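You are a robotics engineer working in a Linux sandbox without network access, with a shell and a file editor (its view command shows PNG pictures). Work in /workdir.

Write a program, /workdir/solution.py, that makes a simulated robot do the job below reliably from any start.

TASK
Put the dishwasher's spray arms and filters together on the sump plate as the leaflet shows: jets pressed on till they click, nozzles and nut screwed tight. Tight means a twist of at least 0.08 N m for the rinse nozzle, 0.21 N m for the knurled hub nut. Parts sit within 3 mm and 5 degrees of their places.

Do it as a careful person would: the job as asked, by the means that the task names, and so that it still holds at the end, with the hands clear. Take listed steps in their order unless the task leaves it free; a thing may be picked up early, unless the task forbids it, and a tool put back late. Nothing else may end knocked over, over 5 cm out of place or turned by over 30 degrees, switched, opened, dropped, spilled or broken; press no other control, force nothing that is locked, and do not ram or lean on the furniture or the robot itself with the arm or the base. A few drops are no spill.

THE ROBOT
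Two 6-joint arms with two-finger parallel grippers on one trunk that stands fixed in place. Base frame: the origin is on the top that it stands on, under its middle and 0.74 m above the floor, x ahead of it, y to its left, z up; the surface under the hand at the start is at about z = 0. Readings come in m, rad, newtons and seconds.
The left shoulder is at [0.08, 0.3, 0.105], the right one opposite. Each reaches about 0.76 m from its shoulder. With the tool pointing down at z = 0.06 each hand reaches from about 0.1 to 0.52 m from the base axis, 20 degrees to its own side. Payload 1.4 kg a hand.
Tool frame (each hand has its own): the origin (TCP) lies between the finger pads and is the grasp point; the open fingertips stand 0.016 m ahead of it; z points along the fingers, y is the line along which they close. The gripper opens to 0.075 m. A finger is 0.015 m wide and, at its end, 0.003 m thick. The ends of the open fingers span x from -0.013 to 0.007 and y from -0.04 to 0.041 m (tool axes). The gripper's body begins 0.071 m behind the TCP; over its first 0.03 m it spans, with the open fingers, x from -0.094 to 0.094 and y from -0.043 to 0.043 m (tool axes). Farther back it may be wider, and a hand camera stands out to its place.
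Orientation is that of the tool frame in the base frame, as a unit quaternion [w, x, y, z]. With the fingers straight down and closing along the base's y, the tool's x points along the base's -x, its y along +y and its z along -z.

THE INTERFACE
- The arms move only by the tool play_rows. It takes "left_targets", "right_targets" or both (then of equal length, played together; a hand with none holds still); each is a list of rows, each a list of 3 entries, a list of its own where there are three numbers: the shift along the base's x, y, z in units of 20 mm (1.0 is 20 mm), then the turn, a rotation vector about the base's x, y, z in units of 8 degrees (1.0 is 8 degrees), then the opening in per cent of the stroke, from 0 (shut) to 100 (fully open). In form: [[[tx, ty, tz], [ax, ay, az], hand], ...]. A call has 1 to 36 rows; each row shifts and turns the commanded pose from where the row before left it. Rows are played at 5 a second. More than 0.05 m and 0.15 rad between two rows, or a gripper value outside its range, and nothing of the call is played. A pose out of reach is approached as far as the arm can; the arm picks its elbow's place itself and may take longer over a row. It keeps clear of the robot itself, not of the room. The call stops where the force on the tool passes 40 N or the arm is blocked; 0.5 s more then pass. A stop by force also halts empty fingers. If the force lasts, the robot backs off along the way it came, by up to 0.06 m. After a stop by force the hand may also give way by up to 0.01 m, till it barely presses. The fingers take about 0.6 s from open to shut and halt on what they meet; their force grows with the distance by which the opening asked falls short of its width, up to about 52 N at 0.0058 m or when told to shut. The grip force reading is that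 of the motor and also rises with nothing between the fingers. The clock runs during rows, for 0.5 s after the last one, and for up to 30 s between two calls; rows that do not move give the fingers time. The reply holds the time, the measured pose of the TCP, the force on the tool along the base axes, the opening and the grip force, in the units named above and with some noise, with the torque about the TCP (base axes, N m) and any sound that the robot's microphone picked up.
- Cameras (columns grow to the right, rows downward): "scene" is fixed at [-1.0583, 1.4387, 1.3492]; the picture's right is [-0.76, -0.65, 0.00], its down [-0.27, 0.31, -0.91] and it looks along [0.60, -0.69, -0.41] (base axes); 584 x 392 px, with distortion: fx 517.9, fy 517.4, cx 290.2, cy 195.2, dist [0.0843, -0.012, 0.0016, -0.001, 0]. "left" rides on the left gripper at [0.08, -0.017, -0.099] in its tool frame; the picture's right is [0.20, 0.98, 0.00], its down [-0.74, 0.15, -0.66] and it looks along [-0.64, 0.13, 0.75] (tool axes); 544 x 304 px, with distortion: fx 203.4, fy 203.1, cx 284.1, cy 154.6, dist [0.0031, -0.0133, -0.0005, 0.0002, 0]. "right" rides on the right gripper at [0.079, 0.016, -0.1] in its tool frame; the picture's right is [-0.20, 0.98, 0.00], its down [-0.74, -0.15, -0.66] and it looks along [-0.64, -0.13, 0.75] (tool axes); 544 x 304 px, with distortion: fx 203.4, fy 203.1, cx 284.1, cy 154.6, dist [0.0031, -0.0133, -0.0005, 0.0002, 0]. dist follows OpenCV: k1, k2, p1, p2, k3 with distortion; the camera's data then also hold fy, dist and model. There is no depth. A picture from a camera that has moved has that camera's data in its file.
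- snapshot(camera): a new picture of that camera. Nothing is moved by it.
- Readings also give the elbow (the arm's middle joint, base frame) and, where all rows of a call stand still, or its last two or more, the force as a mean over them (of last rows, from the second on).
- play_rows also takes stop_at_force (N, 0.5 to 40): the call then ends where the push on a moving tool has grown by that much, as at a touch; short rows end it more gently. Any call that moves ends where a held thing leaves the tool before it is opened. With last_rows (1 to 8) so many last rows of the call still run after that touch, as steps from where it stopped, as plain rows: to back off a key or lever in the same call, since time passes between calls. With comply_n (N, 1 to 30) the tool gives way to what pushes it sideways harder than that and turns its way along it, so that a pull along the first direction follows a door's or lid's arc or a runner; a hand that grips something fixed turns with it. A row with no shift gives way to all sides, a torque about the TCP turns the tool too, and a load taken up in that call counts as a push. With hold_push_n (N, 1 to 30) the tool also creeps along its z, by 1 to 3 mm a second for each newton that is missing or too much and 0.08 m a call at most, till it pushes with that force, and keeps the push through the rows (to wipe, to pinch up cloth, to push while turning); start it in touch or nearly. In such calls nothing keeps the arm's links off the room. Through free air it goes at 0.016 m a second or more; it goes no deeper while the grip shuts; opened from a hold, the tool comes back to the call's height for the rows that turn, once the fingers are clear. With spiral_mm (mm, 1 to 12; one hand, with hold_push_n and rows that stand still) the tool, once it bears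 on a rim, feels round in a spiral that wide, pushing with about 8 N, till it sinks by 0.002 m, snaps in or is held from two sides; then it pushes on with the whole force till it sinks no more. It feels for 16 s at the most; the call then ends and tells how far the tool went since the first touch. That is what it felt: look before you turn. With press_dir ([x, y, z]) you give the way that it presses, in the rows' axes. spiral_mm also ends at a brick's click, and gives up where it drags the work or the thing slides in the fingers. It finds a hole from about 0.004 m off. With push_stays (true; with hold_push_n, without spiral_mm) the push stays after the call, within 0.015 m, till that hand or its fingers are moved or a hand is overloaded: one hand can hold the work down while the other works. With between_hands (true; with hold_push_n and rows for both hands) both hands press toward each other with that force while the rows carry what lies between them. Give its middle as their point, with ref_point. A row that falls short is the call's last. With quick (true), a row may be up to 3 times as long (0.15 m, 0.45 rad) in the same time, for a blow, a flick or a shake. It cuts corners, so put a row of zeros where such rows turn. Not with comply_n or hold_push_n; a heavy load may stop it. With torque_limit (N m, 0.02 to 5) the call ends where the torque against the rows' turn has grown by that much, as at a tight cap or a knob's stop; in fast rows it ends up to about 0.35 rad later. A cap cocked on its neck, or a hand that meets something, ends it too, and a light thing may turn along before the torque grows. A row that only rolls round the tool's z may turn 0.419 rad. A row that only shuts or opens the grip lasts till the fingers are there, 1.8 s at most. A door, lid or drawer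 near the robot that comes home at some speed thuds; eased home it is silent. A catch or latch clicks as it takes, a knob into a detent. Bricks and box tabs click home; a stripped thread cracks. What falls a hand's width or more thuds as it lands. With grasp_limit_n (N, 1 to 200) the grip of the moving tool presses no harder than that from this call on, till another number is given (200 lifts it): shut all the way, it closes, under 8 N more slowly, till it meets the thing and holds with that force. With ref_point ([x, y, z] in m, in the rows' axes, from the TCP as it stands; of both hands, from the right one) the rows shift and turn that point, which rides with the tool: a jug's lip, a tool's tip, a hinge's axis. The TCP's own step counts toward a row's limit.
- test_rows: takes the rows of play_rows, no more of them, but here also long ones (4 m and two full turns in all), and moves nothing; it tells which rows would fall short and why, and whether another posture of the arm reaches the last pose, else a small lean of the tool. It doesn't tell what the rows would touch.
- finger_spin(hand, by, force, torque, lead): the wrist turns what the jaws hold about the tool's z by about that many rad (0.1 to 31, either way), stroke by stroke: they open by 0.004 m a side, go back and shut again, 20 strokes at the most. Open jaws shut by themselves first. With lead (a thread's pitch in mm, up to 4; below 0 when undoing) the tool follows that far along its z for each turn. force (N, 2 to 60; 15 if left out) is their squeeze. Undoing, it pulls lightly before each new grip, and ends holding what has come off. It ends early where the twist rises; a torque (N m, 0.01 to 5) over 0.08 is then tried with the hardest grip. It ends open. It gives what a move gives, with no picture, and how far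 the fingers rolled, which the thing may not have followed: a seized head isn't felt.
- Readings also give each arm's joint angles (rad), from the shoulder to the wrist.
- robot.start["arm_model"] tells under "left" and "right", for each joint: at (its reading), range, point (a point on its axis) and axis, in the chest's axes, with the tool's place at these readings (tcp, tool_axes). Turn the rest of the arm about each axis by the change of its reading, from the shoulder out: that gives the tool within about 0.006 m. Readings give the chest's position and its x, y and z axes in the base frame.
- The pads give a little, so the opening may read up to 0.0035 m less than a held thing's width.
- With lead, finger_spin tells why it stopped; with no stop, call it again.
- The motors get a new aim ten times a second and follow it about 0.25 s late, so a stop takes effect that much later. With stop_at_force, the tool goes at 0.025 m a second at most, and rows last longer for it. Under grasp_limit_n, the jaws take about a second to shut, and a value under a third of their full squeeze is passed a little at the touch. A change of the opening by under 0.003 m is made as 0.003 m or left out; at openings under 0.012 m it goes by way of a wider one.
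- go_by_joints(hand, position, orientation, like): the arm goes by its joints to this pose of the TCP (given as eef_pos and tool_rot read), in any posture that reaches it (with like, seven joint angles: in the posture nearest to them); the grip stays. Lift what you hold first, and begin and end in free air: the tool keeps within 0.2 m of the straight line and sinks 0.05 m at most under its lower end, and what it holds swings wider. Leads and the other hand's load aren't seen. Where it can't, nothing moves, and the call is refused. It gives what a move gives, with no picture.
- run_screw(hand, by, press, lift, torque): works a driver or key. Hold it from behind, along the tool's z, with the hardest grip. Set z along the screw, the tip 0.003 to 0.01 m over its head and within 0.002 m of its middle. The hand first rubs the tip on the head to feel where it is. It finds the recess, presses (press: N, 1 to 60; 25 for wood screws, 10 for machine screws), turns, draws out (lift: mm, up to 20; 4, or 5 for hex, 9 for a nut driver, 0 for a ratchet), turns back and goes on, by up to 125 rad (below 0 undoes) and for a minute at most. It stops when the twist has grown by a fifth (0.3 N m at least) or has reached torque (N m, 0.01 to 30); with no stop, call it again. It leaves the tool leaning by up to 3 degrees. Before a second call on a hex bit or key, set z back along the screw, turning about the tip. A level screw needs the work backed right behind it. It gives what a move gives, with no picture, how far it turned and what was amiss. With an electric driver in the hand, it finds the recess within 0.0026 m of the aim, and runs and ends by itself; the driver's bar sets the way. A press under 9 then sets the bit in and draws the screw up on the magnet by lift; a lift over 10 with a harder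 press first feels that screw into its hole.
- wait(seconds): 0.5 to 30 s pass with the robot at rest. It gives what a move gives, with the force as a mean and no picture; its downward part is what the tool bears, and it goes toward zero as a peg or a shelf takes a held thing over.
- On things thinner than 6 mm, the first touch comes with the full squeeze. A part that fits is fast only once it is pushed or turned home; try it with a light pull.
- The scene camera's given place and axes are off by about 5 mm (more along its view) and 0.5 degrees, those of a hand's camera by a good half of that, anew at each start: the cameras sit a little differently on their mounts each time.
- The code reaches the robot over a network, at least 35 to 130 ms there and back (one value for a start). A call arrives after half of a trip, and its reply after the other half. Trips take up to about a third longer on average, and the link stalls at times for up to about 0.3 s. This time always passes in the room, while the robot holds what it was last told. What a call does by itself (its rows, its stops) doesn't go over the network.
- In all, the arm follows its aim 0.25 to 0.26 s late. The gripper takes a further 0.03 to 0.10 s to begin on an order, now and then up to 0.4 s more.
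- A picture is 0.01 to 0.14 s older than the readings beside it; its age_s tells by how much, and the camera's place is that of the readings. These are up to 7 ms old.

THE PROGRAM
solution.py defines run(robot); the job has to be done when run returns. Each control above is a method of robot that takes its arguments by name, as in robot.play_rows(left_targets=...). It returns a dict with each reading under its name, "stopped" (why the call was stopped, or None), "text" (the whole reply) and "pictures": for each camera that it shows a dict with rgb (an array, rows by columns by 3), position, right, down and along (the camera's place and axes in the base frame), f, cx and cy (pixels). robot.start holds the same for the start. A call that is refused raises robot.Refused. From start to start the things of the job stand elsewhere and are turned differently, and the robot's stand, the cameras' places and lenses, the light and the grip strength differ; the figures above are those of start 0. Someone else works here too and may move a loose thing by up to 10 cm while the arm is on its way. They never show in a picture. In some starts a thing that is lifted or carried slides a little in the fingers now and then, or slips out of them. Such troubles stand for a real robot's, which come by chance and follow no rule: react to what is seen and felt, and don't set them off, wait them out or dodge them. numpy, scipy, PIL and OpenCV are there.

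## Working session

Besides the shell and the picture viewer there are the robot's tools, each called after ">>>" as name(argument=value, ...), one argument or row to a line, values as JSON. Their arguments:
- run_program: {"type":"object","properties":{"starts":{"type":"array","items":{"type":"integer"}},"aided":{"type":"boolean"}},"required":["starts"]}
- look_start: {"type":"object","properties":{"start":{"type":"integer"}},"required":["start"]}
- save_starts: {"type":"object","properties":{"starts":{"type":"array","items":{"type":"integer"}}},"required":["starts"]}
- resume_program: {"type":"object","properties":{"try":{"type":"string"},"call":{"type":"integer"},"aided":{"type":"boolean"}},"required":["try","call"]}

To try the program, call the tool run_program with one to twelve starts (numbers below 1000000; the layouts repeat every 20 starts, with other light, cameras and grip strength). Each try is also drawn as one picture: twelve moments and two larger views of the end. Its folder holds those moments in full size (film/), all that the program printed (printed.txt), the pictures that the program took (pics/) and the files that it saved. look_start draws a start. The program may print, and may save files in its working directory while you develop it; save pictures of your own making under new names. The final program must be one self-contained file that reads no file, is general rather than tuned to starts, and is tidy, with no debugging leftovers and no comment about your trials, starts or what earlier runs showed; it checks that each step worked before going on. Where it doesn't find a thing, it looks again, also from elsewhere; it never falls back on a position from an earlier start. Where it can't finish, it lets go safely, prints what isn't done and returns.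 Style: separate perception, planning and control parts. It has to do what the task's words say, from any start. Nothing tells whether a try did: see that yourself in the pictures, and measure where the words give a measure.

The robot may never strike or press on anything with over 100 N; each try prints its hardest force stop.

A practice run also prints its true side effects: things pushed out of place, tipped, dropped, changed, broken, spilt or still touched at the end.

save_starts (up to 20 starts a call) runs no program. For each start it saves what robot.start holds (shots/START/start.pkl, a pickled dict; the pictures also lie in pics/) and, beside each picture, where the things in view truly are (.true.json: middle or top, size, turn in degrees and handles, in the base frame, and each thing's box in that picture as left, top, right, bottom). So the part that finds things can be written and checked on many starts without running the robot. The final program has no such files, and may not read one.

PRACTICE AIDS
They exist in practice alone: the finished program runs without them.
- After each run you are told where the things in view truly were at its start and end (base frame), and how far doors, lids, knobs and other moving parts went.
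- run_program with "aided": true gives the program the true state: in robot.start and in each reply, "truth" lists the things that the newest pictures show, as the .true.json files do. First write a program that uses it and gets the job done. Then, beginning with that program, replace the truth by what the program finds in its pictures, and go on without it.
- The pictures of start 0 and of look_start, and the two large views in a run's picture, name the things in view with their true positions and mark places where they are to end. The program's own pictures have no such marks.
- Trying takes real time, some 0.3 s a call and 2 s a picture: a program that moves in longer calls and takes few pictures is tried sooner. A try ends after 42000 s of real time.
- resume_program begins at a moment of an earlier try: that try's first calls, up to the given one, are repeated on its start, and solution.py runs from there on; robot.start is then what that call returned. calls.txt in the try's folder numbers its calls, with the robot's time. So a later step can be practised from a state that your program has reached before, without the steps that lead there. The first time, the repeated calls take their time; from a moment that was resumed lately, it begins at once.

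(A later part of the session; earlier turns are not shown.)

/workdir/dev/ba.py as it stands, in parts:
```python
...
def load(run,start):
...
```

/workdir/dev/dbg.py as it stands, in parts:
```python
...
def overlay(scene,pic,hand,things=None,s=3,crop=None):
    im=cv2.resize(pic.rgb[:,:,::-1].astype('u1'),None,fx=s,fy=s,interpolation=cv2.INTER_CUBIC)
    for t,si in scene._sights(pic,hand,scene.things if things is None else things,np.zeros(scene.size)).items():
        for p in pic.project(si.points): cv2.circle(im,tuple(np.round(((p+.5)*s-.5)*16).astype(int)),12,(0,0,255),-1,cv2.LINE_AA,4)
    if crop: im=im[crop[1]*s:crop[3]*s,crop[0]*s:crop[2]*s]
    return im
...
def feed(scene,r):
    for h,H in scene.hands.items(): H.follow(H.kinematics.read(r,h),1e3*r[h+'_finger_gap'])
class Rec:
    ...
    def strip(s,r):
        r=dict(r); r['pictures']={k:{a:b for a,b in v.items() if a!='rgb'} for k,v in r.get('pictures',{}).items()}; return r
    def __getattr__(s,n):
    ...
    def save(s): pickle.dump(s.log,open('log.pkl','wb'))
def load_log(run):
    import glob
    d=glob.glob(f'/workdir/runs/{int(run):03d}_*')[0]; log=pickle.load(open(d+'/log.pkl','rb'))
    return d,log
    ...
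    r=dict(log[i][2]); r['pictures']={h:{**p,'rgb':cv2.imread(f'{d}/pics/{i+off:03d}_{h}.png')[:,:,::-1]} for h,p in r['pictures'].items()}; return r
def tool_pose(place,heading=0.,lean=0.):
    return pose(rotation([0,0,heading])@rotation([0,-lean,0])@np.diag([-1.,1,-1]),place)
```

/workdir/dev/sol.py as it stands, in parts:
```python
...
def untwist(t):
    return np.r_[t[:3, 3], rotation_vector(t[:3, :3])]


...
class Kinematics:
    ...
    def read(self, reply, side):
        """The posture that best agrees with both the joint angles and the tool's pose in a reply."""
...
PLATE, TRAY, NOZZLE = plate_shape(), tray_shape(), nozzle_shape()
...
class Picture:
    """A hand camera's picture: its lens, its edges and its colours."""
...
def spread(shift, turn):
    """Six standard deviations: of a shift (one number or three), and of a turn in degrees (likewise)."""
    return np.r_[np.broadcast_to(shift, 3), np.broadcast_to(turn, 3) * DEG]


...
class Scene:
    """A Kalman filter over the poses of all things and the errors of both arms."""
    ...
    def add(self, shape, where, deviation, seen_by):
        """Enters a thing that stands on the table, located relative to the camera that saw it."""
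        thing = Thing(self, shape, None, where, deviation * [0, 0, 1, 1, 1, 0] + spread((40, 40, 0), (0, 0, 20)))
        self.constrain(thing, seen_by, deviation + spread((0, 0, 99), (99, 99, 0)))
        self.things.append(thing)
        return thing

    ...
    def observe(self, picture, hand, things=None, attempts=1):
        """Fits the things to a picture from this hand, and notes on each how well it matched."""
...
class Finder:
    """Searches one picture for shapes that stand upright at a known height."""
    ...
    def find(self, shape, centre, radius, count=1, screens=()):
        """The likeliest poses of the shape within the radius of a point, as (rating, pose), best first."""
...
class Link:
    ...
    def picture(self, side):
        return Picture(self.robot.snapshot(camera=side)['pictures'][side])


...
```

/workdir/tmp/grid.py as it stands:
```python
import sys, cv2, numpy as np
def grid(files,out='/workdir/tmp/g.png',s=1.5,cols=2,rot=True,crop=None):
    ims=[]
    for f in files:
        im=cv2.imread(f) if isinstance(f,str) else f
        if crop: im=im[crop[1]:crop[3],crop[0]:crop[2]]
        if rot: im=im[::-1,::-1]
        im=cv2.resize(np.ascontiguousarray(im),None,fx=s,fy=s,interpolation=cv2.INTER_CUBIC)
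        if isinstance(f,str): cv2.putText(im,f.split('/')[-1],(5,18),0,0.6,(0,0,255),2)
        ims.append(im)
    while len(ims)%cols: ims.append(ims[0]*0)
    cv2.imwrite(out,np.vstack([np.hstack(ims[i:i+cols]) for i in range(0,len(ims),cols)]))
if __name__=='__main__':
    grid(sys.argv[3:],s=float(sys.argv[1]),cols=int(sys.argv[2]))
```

```bash
cd /workdir; python3 - <<'E'
s=open('dev/dbg.py').read()
a=s.index("def load_log"); b=s.index("def tool_pose")
s=s[:a]+'''def load_log(run,start=None):
    import glob
    d=glob.glob(f'/workdir/runs/{int(run):03d}_start'+('*' if start is None else str(start)))[0]; log=pickle.load(open(d+'/log.pkl','rb'))
    files=sorted(f for f in glob.glob(d+'/pics/*.png') if '/000_' not in f); k=0
    snaps=[x for x in log[1:] if x[2]['pictures']]; files=[f for f in files if 'scene' not in f]
    for h,p in log[0][2]['pictures'].items(): p['file']=f'{d}/pics/000_{h}.png'
    for x,f in zip(snaps[::-1],files[::-1]):
        for h,p in x[2]['pictures'].items(): p['file']=f; assert h in f,(h,f)
    return log
def with_rgb(r):
    r=dict(r); r['pictures']={h:{**p,'rgb':cv2.imread(p['file'])[:,:,::-1]} for h,p in r['pictures'].items()}; return r
'''+s[b:]
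open('dev/dbg.py','w').write(s)
E
cat > tmp/t3.py <<'E'
import sys; sys.path.insert(0,'dev')
from dbg import *
from grid import grid
ims=[]
for s in (0,1,2,4,6,10,13,17):
    log=load_log(7,s); st=with_rgb(log[0][2]); sc=Scene(st); feed(sc,st)
    for h,H in sc.hands.items(): sc.observe(Picture(st['pictures'][h]),H,[H.fingers])
    seen=set()
    for n,k,r in log[1:]:
        if n!='snapshot': feed(sc,r); continue
        h=k['camera']; H=sc.hands[h]
        if h in seen: continue
        seen.add(h); pic=Picture(with_rgb(r)['pictures'][h]); t=time.time()
        res=Finder(sc,pic,H).find(TRAY,(340,310 if h=='left' else -330,0),190); t1=time.time()
        tr=sc.add(TRAY,res[0][1],spread((12,12,.1),(.05,.05,4)),H.camera)
        sc.observe(pic,H,[tr,H.fingers],attempts=2)
        print(s,h,[(round(a,2),*map(int,untwist(w)[[0,1,5]]*[1,1,57])) for a,w in res[:3]],'fit',round(tr.fit,2),tr.place,H.joints.offsets*57.3,round(t1-t,1),round(time.time()-t1,1))
        if s in (1,10,17): ims.append(overlay(sc,pic,H,None,2))
grid(ims,s=0.85,cols=2)
E
python3 tmp/t3.py
```

```text
0 left [(np.float64(0.44), 357, 235, 178), (np.float64(0.11), 419, 409, 88), (np.float64(0.11), 387, 413, 90)] fit 0.63 [353.1  237.95  -0.  ] [ 0.01  0.15 -0.12 -0.89  0.37 -0.1 ] 1.4 0.1
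0 right [(np.float64(0.47), 360, -384, 0), (np.float64(0.47), 358, -384, 0), (np.float64(0.39), 355, -384, 3)] fit 0.55 [ 353.37 -382.41   -0.  ] [-0.    0.16  0.09  1.04 -0.05  0.01] 1.4 0.1
1 left [(np.float64(0.35), 309, 285, 0), (np.float64(0.31), 313, 284, 177), (np.float64(0.23), 333, 284, 177)] fit 0.57 [337.04 291.22  -0.  ] [ 0.02 -0.28 -0.21 -2.35  0.96 -0.3 ] 1.4 0.1
1 right [(np.float64(0.45), 353, -344, 0), (np.float64(0.42), 352, -340, 2), (np.float64(0.37), 356, -339, 0)] fit 0.58 [ 352.58 -332.47    0.  ] [-0.05 -0.28  0.03 -0.04 -2.77  0.79] 1.4 0.1
2 left [(np.float64(0.23), 308, 239, 0), (np.float64(0.22), 310, 239, 0), (np.float64(0.17), 323, 239, 0)] fit 0.55 [348.86 244.6   -0.  ] [ 0.01 -0.09 -0.37 -3.53  0.35 -0.26] 1.4 0.1
2 right [(np.float64(0.49), 326, -378, 174), (np.float64(0.45), 333, -378, 174), (np.float64(0.41), 320, -377, 173)] fit 0.62 [ 341.25 -388.21    0.  ] [ 0.02 -0.27 -0.11 -1.36  1.18 -0.32] 1.4 0.1
4 left [(np.float64(0.35), 315, 290, 0), (np.float64(0.33), 307, 289, 1), (np.float64(0.23), 328, 289, 177)] fit 0.56 [326.51 294.86  -0.  ] [ 0.01 -0.07 -0.16 -1.59  0.72 -0.19] 1.4 0.1
4 right [(np.float64(0.44), 330, -333, 3), (np.float64(0.37), 336, -332, 4), (np.float64(0.33), 337, -333, 0)] fit 0.56 [ 329.96 -334.39   -0.  ] [ 0.    0.02  0.    0.05  0.17 -0.05] 1.4 0.1
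6 left [(np.float64(0.18), 411, 343, 175), (np.float64(0.17), 417, 343, 175), (np.float64(0.17), 420, 343, 175)] fit 0.35 [394.51 340.27   0.  ] [-0.03 -0.16  0.13  0.96 -1.67  0.42] 1.4 0.1
6 right [(np.float64(0.51), 345, -278, 2), (np.float64(0.5), 340, -278, 2), (np.float64(0.47), 351, -277, 3)] fit 0.62 [ 344.62 -280.06   -0.  ] [ 0.    0.03 -0.04 -0.3   0.26 -0.08] 1.4 0.1
10 left [(np.float64(0.48), 329, 149, 0), (np.float64(0.42), 312, 148, 0), (np.float64(0.22), 320, 150, 176)] fit 0.66 [318.93 152.42   0.  ] [ 0.01 -0.05  0.   -0.1   1.08 -0.22] 1.4 0.1
10 right [(np.float64(0.23), 530, -320, 0), (np.float64(0.14), 512, -287, 164), (np.float64(0.11), 523, -319, 0)] fit 0.29 [ 528.98 -306.9    -0.  ] [-0.01  0.11 -0.    0.13 -0.43  0.32] 1.4 0.1
13 left [(np.float64(0.55), 361, 292, 0), (np.float64(0.48), 357, 292, 178), (np.float64(0.43), 369, 295, 3)] fit 0.66 [355.11 291.28  -0.  ] [-0.    0.24  0.    0.34 -0.14  0.04] 1.4 0.1
13 right [(np.float64(0.36), 362, -330, -1), (np.float64(0.28), 371, -325, -1), (np.float64(0.21), 385, -330, -1)] fit 0.5 [ 359.23 -330.44    0.  ] [ 0.   -0.2   0.05  0.12  0.13 -0.06] 1.3 0.1
17 left [(np.float64(0.48), 347, 197, -2), (np.float64(0.47), 359, 197, -2), (np.float64(0.39), 376, 196, 176)] fit 0.6 [350.01 200.57  -0.  ] [ 0.01  0.21 -0.02  0.12  0.79 -0.24] 1.3 0.1
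17 right [(np.float64(0.33), 357, -427, 0), (np.float64(0.32), 356, -431, 0), (np.float64(0.28), 351, -429, 3)] fit 0.6 [ 349.4  -427.47   -0.  ] [-0.01  0.19  0.09  1.11 -0.36 -0.01] 1.3 0.1
```

View /workdir/tmp/g.png

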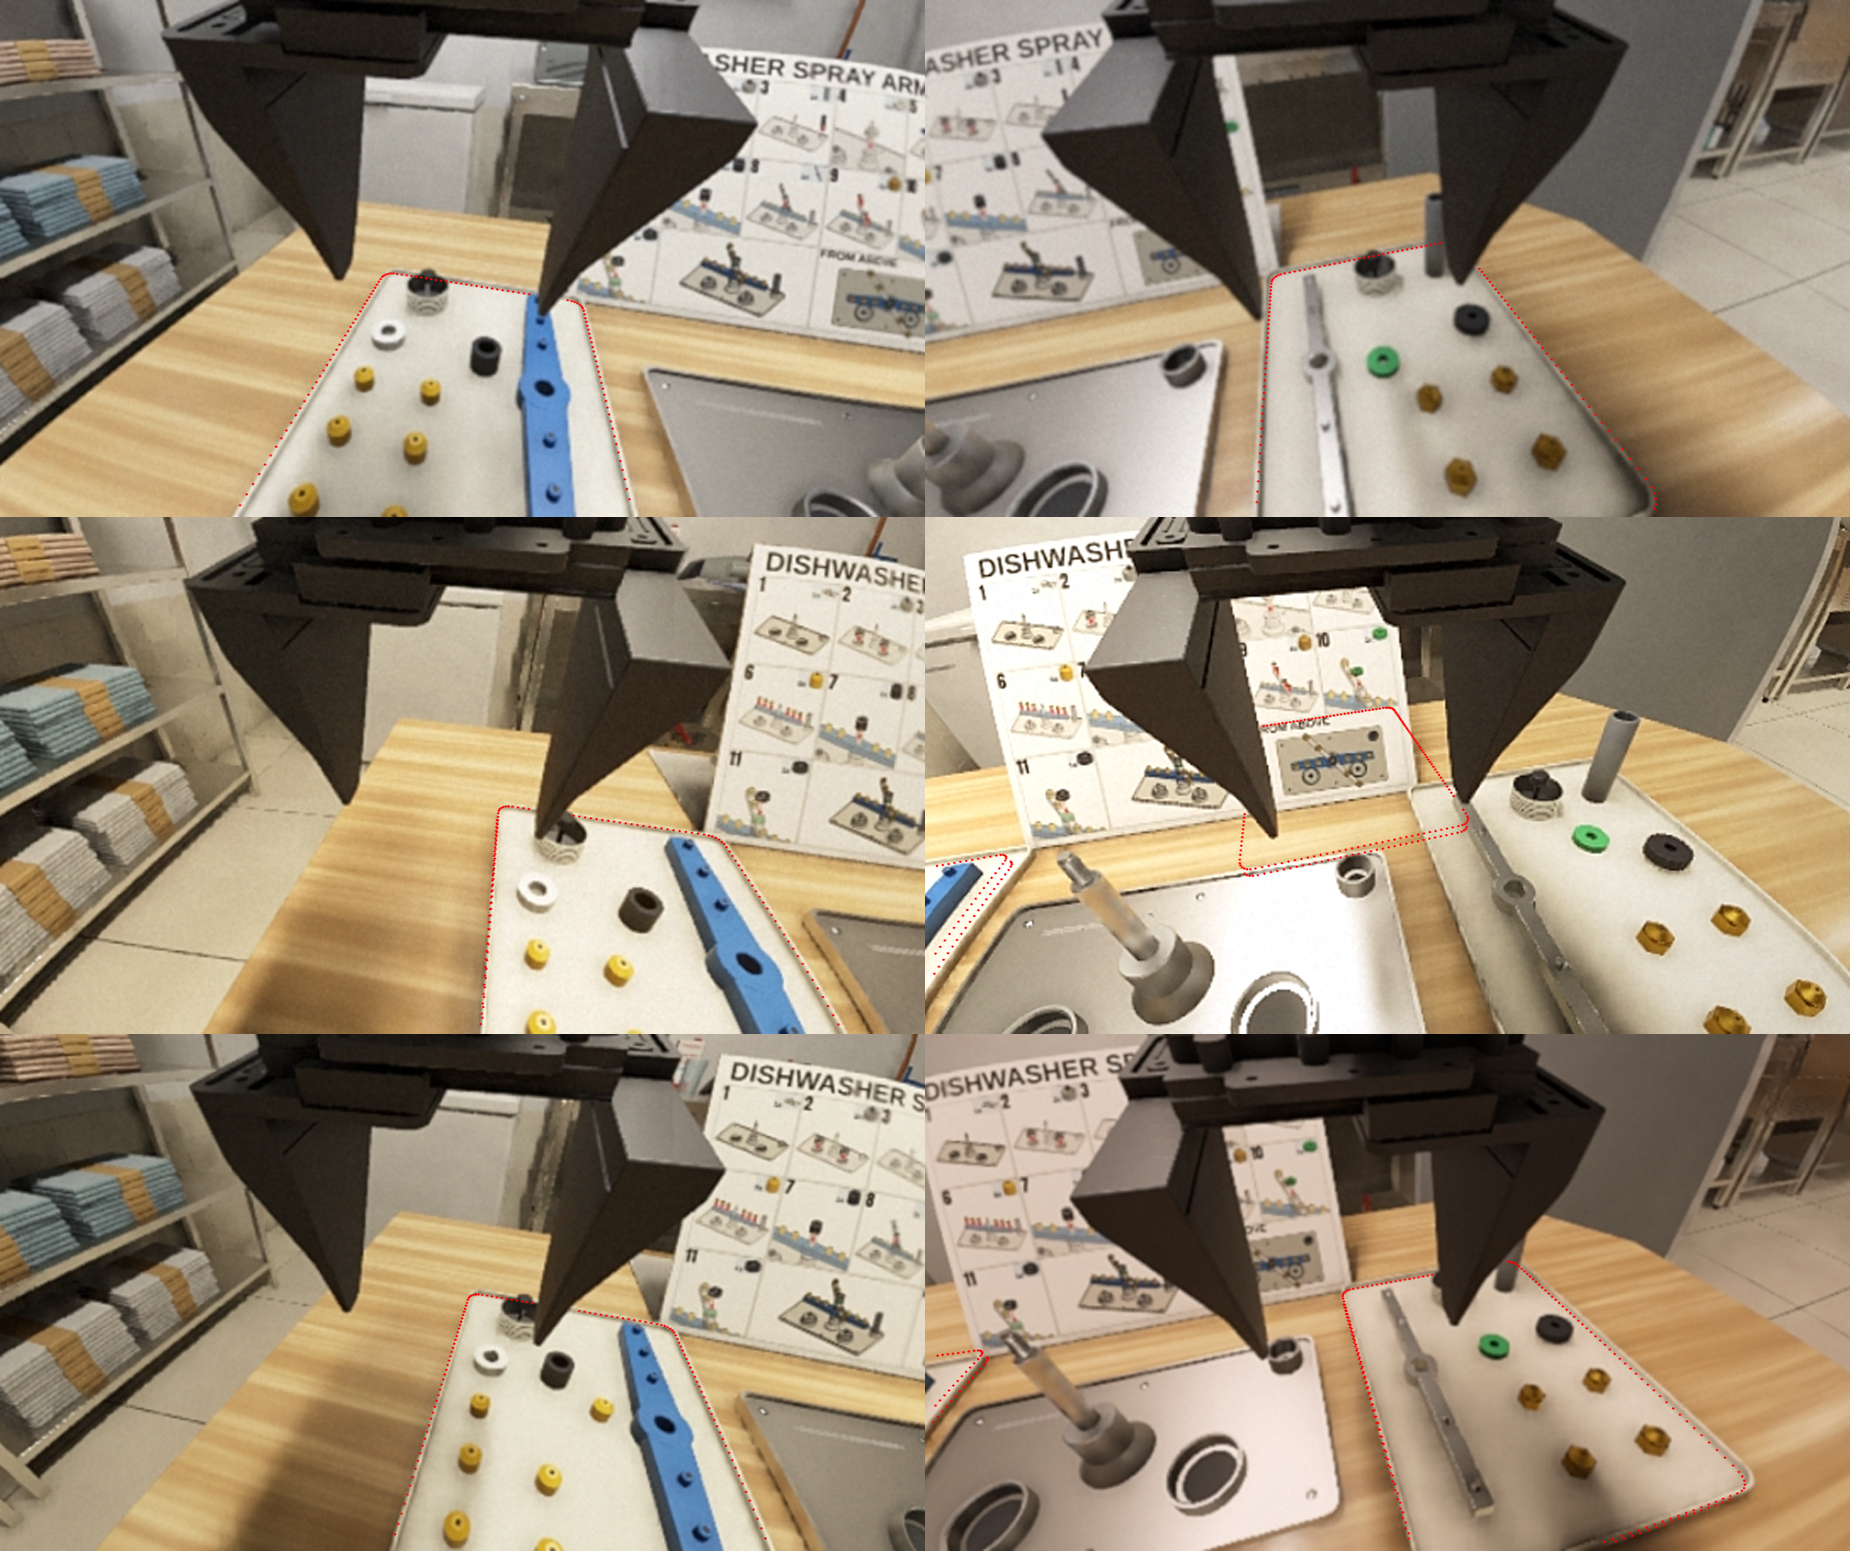

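```bash
cd /workdir; ls; ls src dev tmp runs; wc -l src/*.py
```

```text
build.py
dev
pics
runs
shots
solution.py
src
start0
tmp
dev:
__pycache__
ba.py
dbg.py
dlib.py
kin.py
models.py
sol.py
vis.py

runs:
002_start1
003_start1
004_start1
005_start1
006_start3
007_start0
007_start1
007_start10
007_start13
007_start17
007_start2
007_start4
007_start6

src:
10_geometry.py
15_kinematics.py
20_shapes.py
30_picture.py
40_scene.py
50_finder.py
70_control.py

tmp:
b0.py
b1.py
b2.py
b3.py
b4.py
e1.py
e2.py
e3.py
f2.py
f3.py
fing.pkl
fing.py
fingfit.pkl
fr.py
g.png
grid.py
m0.png
m12.png
m18.png
m6.png
mont.py
reach.py
sc3.pkl
sc4.pkl
t1.py
t2.py
t3.py
tri.py
up.png
up.py
zoom.py
   78 src/10_geometry.py
   69 src/15_kinematics.py
  214 src/20_shapes.py
   87 src/30_picture.py
  303 src/40_scene.py
   78 src/50_finder.py
   65 src/70_control.py
  894 total
```

```bash
cd /workdir; cat src/10_geometry.py src/15_kinematics.py src/20_shapes.py
```

```text
"""Assembles a dishwasher's spray arms and filters on the sump plate.

Perception  fits the outlines of the known parts to the hand cameras' pictures and so keeps one
            estimate of where every part, and each hand, truly is.
Planning    chooses hands, grasps and paths that can be reached and touch nothing.
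Control     moves the soft arms precisely in spite of their friction.
The job     follows the leaflet's steps and checks each one before it goes on.

Lengths are in millimetres and angles in radians, except at the robot's own interface.
"""
import cv2
import numpy as np
from scipy.spatial import ConvexHull
from scipy.spatial.transform import Rotation

DEG = np.pi / 180
UP = np.array([0., 0., 1.])


# ======================================================================== geometry

def rotation(vector):
    return cv2.Rodrigues(np.asarray(vector, float))[0]


def rotation_vector(matrix):
    return Rotation.from_matrix(matrix).as_rotvec()


def pose(matrix=np.eye(3), place=(0, 0, 0)):
    result = np.eye(4)
    result[:3, :3], result[:3, 3] = matrix, place
    return result


def upright(x=0., y=0., z=0., yaw=0.):
    return pose(rotation([0, 0, yaw]), (x, y, z))


def inverse(t):
    return pose(t[:3, :3].T, -t[:3, :3].T @ t[:3, 3])


def transform(t, points):
    return np.asarray(points, float) @ t[:3, :3].T + t[:3, 3]


def twist(vector):
    """The pose given by a shift and a rotation vector."""
    return pose(rotation(vector[3:]), vector[:3])


def untwist(t):
    return np.r_[t[:3, 3], rotation_vector(t[:3, :3])]


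def adjoint(t):
    """Carries a small twist from the frame t into the frame that t is given in."""
    result = np.zeros((6, 6))
    result[:3, :3] = result[3:, 3:] = t[:3, :3]
    result[:3, 3:] = np.cross(t[:3, 3], t[:3, :3].T).T
    return result


def yaw_of(t):
    return np.arctan2(t[1, 0], t[0, 0])


def tilt_of(t):
    return np.arccos(np.clip(t[2, 2], -1, 1))


def wrap(angle, period=2 * np.pi):
    return (angle + period / 2) % period - period / 2


def length(vector):
    return np.linalg.norm(vector, axis=-1)


class Kinematics:
    """One arm's six joints. Every method takes one posture or pose, or an array of them."""

    def __init__(self, start, side):
        model, chest = start['arm_model'][side], np.array(start['chest position'])
        self.joints = [i for i, axis in enumerate(model['axis']) if any(axis)]
        self.home, self.limits, points, axes = (np.array(model[key])[self.joints]
                                                for key in ('at', 'range', 'point', 'axis'))
        self.points, self.axes = 1000 * (points + chest), axes / length(axes)[:, None]
        self.base = self.points[0]
        self.home_tool = pose(Rotation.from_matrix(np.transpose(model['tool_axes'])).as_matrix(),
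                              1000 * (model['tcp'] + chest))
        self.screws = np.zeros((6, 4, 4))
        self.screws[:, :3, :3] = np.cross(np.eye(3), self.axes[:, None])
        self.screws[:, :3, 3] = np.cross(self.points, self.axes)

    def links(self, posture):
        """How each link has moved from its home place."""
        turn = (np.asarray(posture) - self.home)[..., None, None]
        moves = np.eye(4) + np.sin(turn) * self.screws + (1 - np.cos(turn)) * (self.screws @ self.screws)
        for i in range(1, 6):
            moves[..., i, :, :] = moves[..., i - 1, :, :] @ moves[..., i, :, :]
        return moves

    def tool(self, posture):
        return self.links(posture)[..., 5, :, :] @ self.home_tool

    def jacobian(self, posture, point):
        """The shift of a point on the tool, and the tool's turn, for each joint's turn."""
        links = self.links(posture)
        axes = (links[..., :3, :3] @ self.axes[..., None])[..., 0]
        points = (links[..., :3, :3] @ self.points[..., None])[..., 0] + links[..., :3, 3]
        shifts = np.cross(axes, np.asarray(point)[..., None, :] - points)
        return np.swapaxes(np.concatenate([shifts, axes], -1), -1, -2)

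    def solve(self, goal, posture=None):
        """The posture that brings the tool to the goal, and whether there is one."""
        if posture is None:
            outward = goal[..., :2, 3] - self.base[:2]
            heading = np.arctan2(outward[..., 1], outward[..., 0])
            posture = np.broadcast_to(self.home, (*heading.shape, 6)).copy()
            posture[..., 0] = self.axes[0, 2] * heading
            posture[..., 5] = self.axes[0, 2] * wrap(heading - np.arctan2(-goal[..., 0, 1], goal[..., 1, 1]))
        for _ in range(25):
            tool = self.tool(posture)
            turn = rotation_vector((goal[..., :3, :3] @ np.swapaxes(tool[..., :3, :3], -1, -2)).reshape(-1, 3, 3))
            miss = np.concatenate([(goal - tool)[..., :3, 3] / 200, turn.reshape(*tool.shape[:-2], 3)], -1)
            if np.abs(miss).max() < 1e-5:
                break
            jacobian = self.jacobian(posture, tool[..., :3, 3]) / np.array([200, 200, 200, 1, 1, 1])[:, None]
            transposed = np.swapaxes(jacobian, -1, -2)
            step = np.linalg.solve(transposed @ jacobian + 1e-4 * np.eye(6), transposed @ miss[..., None])[..., 0]
            posture = posture + step / np.maximum(1, length(step) / .5)[..., None]
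        return posture, np.abs(miss).max(-1) < 1e-3

    def margin(self, posture):
        return np.minimum(posture - self.limits[:, 0], self.limits[:, 1] - posture).min(-1)

    def read(self, reply, side):
        """The posture that best agrees with both the joint angles and the tool's pose in a reply."""
        posture = np.array(reply[side + '_joint angles'])[self.joints]
        tool = self.tool(posture)
        turn = Rotation.from_quat(np.roll(reply[side + '_tool_rot'], -1)).as_matrix() @ tool[:3, :3].T
        noise = np.array([.2, .2, .2, 8e-4, 8e-4, 8e-4])
        miss = np.r_[1000 * np.array(reply[side + '_eef_pos']) - tool[:3, 3], rotation_vector(turn)] / noise
        rows = self.jacobian(posture, tool[:3, 3]) / noise[:, None]
        return posture + np.linalg.solve(rows.T @ rows + np.eye(6) / 6e-4 ** 2, rows.T @ miss)


# ======================================================================== shapes of the parts and the hand
# An edge is sampled in rows of six numbers: a point, and the stretch of edge that it stands for.

NO_EDGES = np.zeros((0, 6))


def line_edge(start, end, spacing=2.5):
    start, end = np.asarray(start, float), np.asarray(end, float)
    count = int(np.ceil(length(end - start) / spacing))
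    share = (np.arange(count)[:, None] + .5) / count
    return np.hstack([start + (end - start) * share, np.tile((end - start) / count, (count, 1))])


def circle_edge(centre, z, radius):
    count = int(8 + 1.8 * radius)
    angle = (np.arange(count) + .5) * 2 * np.pi / count
    c, s, arc = np.cos(angle), np.sin(angle), 2 * np.pi * radius / count
    return np.c_[centre[0] + radius * c, centre[1] + radius * s, np.full(count, z), -s * arc, c * arc, 0 * c]


def polygon_edge(corners, z, spacing=4., closed=True):
    pairs = zip(corners, np.roll(corners, -1, axis=0)[:None if closed else -1])
    return np.vstack([line_edge([*a, z], [*b, z], spacing) for a, b in pairs])


def rounded_rectangle(half_x, half_y, radius):
    angles = (np.arange(4)[:, None] + np.linspace(0, 1, 4)) * np.pi / 2
    centres = np.array([[1, 1], [-1, 1], [-1, -1], [1, -1]]) * [half_x - radius, half_y - radius]
    return (centres[:, None] + radius * np.stack([np.cos(angles), np.sin(angles)], -1)).reshape(-1, 2)


class Round:
    """An upright cylinder or cone, perhaps bored through. `shows` names the edges that can be seen."""

    def __init__(self, bottom, top, radius, top_radius=None, bore=0., at=(0, 0), shows='top foot sides bore'):
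        self.bottom, self.top, self.radius, self.bore = bottom, top, radius, bore
        self.top_radius = radius if top_radius is None else top_radius
        self.slope = (self.top_radius - radius) / (top - bottom)
        self.at, self.shows_sides = np.array(at, float), 'sides' in shows
        circles = {'top': (top, self.top_radius), 'foot': (bottom, radius), 'bore': (top, bore)}
        self.rims = np.vstack([NO_EDGES] + [circle_edge(at, z, r) for name, (z, r) in circles.items()
                                            if name in shows and r])

    def edges(self, eye):
        away = eye[:2] - self.at
        cosine = (self.radius + self.slope * (eye[2] - self.bottom)) / max(length(away), 1e-6)
        if not self.shows_sides or abs(cosine) >= 1:
            return self.rims
        angles = np.arctan2(away[1], away[0]) + np.array([1, -1]) * np.arccos(cosine)
        return np.vstack([self.rims] + [
            line_edge([*self.at + self.radius * way, self.bottom], [*self.at + self.top_radius * way, self.top])
            for way in np.c_[np.cos(angles), np.sin(angles)]])

    def _crossing(self, eye, rays, radius, slope):
        """Where the rays enter and leave an endless cone, in shares of their length."""
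        away, width, growth = eye[:2] - self.at, radius + slope * (eye[2] - self.bottom), slope * rays[:, 2]
        a = rays[:, 0] ** 2 + rays[:, 1] ** 2 - growth ** 2 + 1e-9
        b = rays[:, :2] @ away - width * growth
        square = b * b - a * (away @ away - width ** 2)
        root = np.sqrt(np.maximum(square, 0))
        first, second = (-b - root) / a, (-b + root) / a
        enter = np.where((a > 0) | (growth > 0), first, -np.inf)
        leave = np.where((a > 0) | (growth <= 0), second, np.inf)
        return np.where(square > 0, enter, np.inf), leave

    def hides(self, eye, rays, skin=0.25):
        ends = (np.array([[self.bottom + skin / 5], [self.top - skin / 5]]) - eye[2]) / (rays[:, 2] + 1e-9)
        enter, leave = self._crossing(eye, rays, self.radius - skin, self.slope)
        enter, leave = np.maximum(enter, ends.min(0)).clip(0), np.minimum(leave, ends.max(0)).clip(None, 1)
        hidden = leave > enter
        if self.bore:
            bore_enter, bore_leave = self._crossing(eye, rays, self.bore + skin, 0)
            hidden &= (bore_enter > enter) | (bore_leave < leave)
        return hidden

    def distance(self, points):
        z, out = points[..., 2], length(points[..., :2] - self.at)
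        side = out - self.radius - self.slope * (z.clip(self.bottom, self.top) - self.bottom)
        if self.bore:
            side = np.maximum(side, self.bore - out)
        return np.maximum(side, np.maximum(self.bottom - z, z - self.top))


class Block:
    """The convex solid around some corners, with those of its edges that can be seen."""

    def __init__(self, corners, *edges):
        self.corners = np.array(corners, float)
        planes = np.unique(np.round(ConvexHull(self.corners).equations, 5), axis=0)
        self.normals, self.offsets = planes[:, :3], planes[:, 3]
        self.lines = np.vstack([NO_EDGES, *edges])

    @classmethod
    def prism(cls, polygon, bottom, top, *edges):
        return cls([(x, y, z) for x, y in polygon for z in (bottom, top)], *edges)

    def edges(self, eye):
        return self.lines

    def hides(self, eye, rays, skin=0.1):
        towards = rays @ self.normals.T + 1e-9
        share = -(self.offsets + skin + self.normals @ eye) / towards
        enter, leave = np.where(towards < 0, share, 0).max(1), np.where(towards > 0, share, 1).min(1)
        return leave.clip(None, 1) > enter.clip(0)

    def distance(self, points):
        return (points @ self.normals.T + self.offsets).max(-1)


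class Shape:
    """A kind of thing. Its origin is the middle of its underside; a long thing lies along x."""

    def __init__(self, name, colour, solids, patch, period=0.):
        self.name, self.colour, self.solids = name, colour, solids
        self.patch = np.array(patch, float)     # points that show its colour
        self.period = period                    # the turn after which it looks the same; 0 if it is round
        points = self.edges(np.array([1e3, 0, 0]))[:, :3]
        self.reach, self.height = length(points[:, :2]).max(), points[:, 2].max()

    def edges(self, eye):
        return np.vstack([solid.edges(eye) for solid in self.solids])

    def hides(self, eye, rays, **skin):
        return np.any([solid.hides(eye, rays, **skin) for solid in self.solids], axis=0)

    def distance(self, points):
        return np.min([solid.distance(points) for solid in self.solids], axis=0)


def ring_points(radius, z):
    return circle_edge((0, 0), z, radius)[::3, :3]


def ring_shape(name, colour, radius, bore, height):
    return Shape(name, colour, [Round(.4, height - .4, radius, bore=bore)], ring_points((radius + bore) / 2, height))


def spray_arm_shape(name, colour, hub, bore, height, reach, widths, studs, stud_radius, stud_top):
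    solids = [Round(.4, height, hub, bore=bore)]
    root = np.sqrt(hub ** 2 - widths[0] ** 2)
    for side in (1, -1):
        blade = side * np.array([(root, -widths[0]), (reach, -widths[1]), (reach, widths[1]), (root, widths[0])])
        solids.append(Block.prism(blade, .4, height, *(polygon_edge(blade, z, closed=False) for z in (.4, height))))
        solids += [Round(height, stud_top, stud_radius, at=(side * x, 0), shows='top sides') for x in studs]
    patch = [(side * x, 0, height / 2) for side in (1, -1) for x in np.linspace(hub + 5, reach - 8, 8)]
    return Shape(name, colour, solids, patch, np.pi)


def plate_shape():
    outline = rounded_rectangle(84, 159.7, 10)
    solids = [Block.prism(outline, 0, PLATE_FLOOR, polygon_edge(outline, .4, 5), polygon_edge(outline, 10.7, 5)),
              Round(PLATE_FLOOR, 26.1, 15.2, bore=12.5, at=SOCKET),
              Round(PLATE_FLOOR, 13.1, 25.4, shows='foot sides'), Round(13.1, 23.7, 25.4, 17, shows='sides'),
              Round(23.7, BOSS_TOP, 17, shows='top sides'), Round(BOSS_TOP, SHAFT_TOP, 6.9),
              Round(SHAFT_TOP, SPINDLE_TOP, 3.9, shows='top sides')]
    for seat in SEATS:
        solids += [Round(PLATE_FLOOR, 19.4, 25.6, bore=23.3, at=seat, shows='foot sides bore'),
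                   Round(0, PLATE_FLOOR + .3, 19.8, at=seat, shows='top')]
    return Shape('sump plate', 'grey', solids, rounded_rectangle(70, 145, 40) @ np.eye(2, 3) + 8 * UP, 2 * np.pi)


def tray_shape():
    outline = rounded_rectangle(145.7, 113.3, 12)
    solids = [Block.prism(outline, 0, TRAY_FLOOR - .1, polygon_edge(outline, .4, 6), polygon_edge(outline, 9.5, 6))]
    return Shape('tray', 'grey', solids, rounded_rectangle(130, 98, 60) @ np.eye(2, 3) + 4 * UP, np.pi)


def nozzle_shape():
    corners = 9.75 * np.array([(np.cos(a), np.sin(a)) for a in np.arange(6) * np.pi / 3])
    edges = [polygon_edge(corners, z, 2) for z in (.4, 11)] + [line_edge([*c, .4], [*c, 11]) for c in corners]
    solids = [Block.prism(corners, .4, 11, *edges), Round(11, 16.9, 8.4, 3.5, shows='top sides')]
    return Shape('rinse nozzle', 'yellow', solids, ring_points(6, 8), np.pi / 3)


TRAY_FLOOR, PLATE_FLOOR, BOSS_TOP, SHAFT_TOP, SPINDLE_TOP = 4., 6.6, 52., 121., 139.
SEATS, SOCKET = ((-33.6, 71.4), (-33.6, -71.4)), (58.1, -132.6)
JET_STUDS, NOZZLE_STUDS = (45., 78., 111.), (57., 106.4)

PLATE, TRAY, NOZZLE = plate_shape(), tray_shape(), nozzle_shape()
BUSH = ring_shape('bearing bush', 'grey', 15.9, 7.3, 12)
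SLEEVE = ring_shape('spacer sleeve', 'dark', 12.6, 7.9, 24)
COLLAR = ring_shape('top collar', 'green', 13.8, 4.4, 8)
NUT = ring_shape('knurled hub nut', 'dark', 15.5, 4.1, 16)
PIPE = Shape('overflow pipe', 'dark', [Round(.4, 92.8, 11.6, bore=8.6)], [z * UP for z in range(10, 85, 8)])
JET = Shape('wash jet', 'yellow', [Round(.4, 12.6, 7.9), Round(12.6, 17, 7.9, 3.5, bore=1.5, shows='sides bore')],
            ring_points(5, 8))
CUP = Shape('filter cup', 'grey', [Round(.4, 26, 21.9, bore=21.1, shows='top foot sides'), Round(0, 1, 21, shows=''),
                                   Round(32, 41.2, 7.6)], ring_points(16, 15))
WASH_ARM = spray_arm_shape('wash arm', 'blue', 19.8, 7.5, 16.8, 124.1, (15.3, 10.5), JET_STUDS, 3.7, 24)
RINSE_ARM = spray_arm_shape('rinse arm', 'grey', 14.5, 8, 13.7, 116.6, (6.3, 6.3), NOZZLE_STUDS, 2.4, 21)

FINGERTIP = 14.     # how far the fingers reach beyond the tool's origin


def hand_shape(side, gap):
    """Both fingers and the gripper's body in the tool frame, with the edges that its own camera sees."""
    solids = []
    for near in (True, False):
        shoulder = (24.8, -54.8) if near else (22.7, -49.5)
        mirror = np.array([1, 1 if near == (side == 'right') else -1, 1])
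        root, knee, waist, tip, tip_in, tip_back, waist_in, waist_back, root_back, *rest = mirror * (np.array([
            (7, shoulder[0], -68), (7, *shoulder), (7, 7.26, -12.7), (7, 2.52, FINGERTIP), (7, -.22, FINGERTIP),
            (-6.3, -.22, FINGERTIP), (6.1, 1, -12.7), (-29.4, 1.05, -12.7), (-77.1, 3.68, -68),
            (-6.3, 2.3, FINGERTIP), (-29.4, 6, -12.7), (-77.1, 23, -68), (6, 2.5, -68)]) + [0, gap / 2, 0])
        seen = [line_edge(a + (b - a) * .08, a + (b - a) * share) for a, b, share in
                ((knee, waist, .92), (waist, tip, .92), (tip, tip_in, .92), (tip_in, tip_back, .92),
                 (tip_back, root_back, .56))]
        solids += [Block([waist, tip, tip_in, tip_back, waist_in, waist_back, *rest[:2]], *seen),
                   Block([root, knee, waist, waist_in, waist_back, root_back, *rest[1:]])]
    half = max(54, gap / 2 + 26)
    solids.append(Block.prism([(-94, -half), (7.5, -half), (7.5, half), (-94, half)], -130, -66))
    return Shape('hand', 'dark', solids, [])
```

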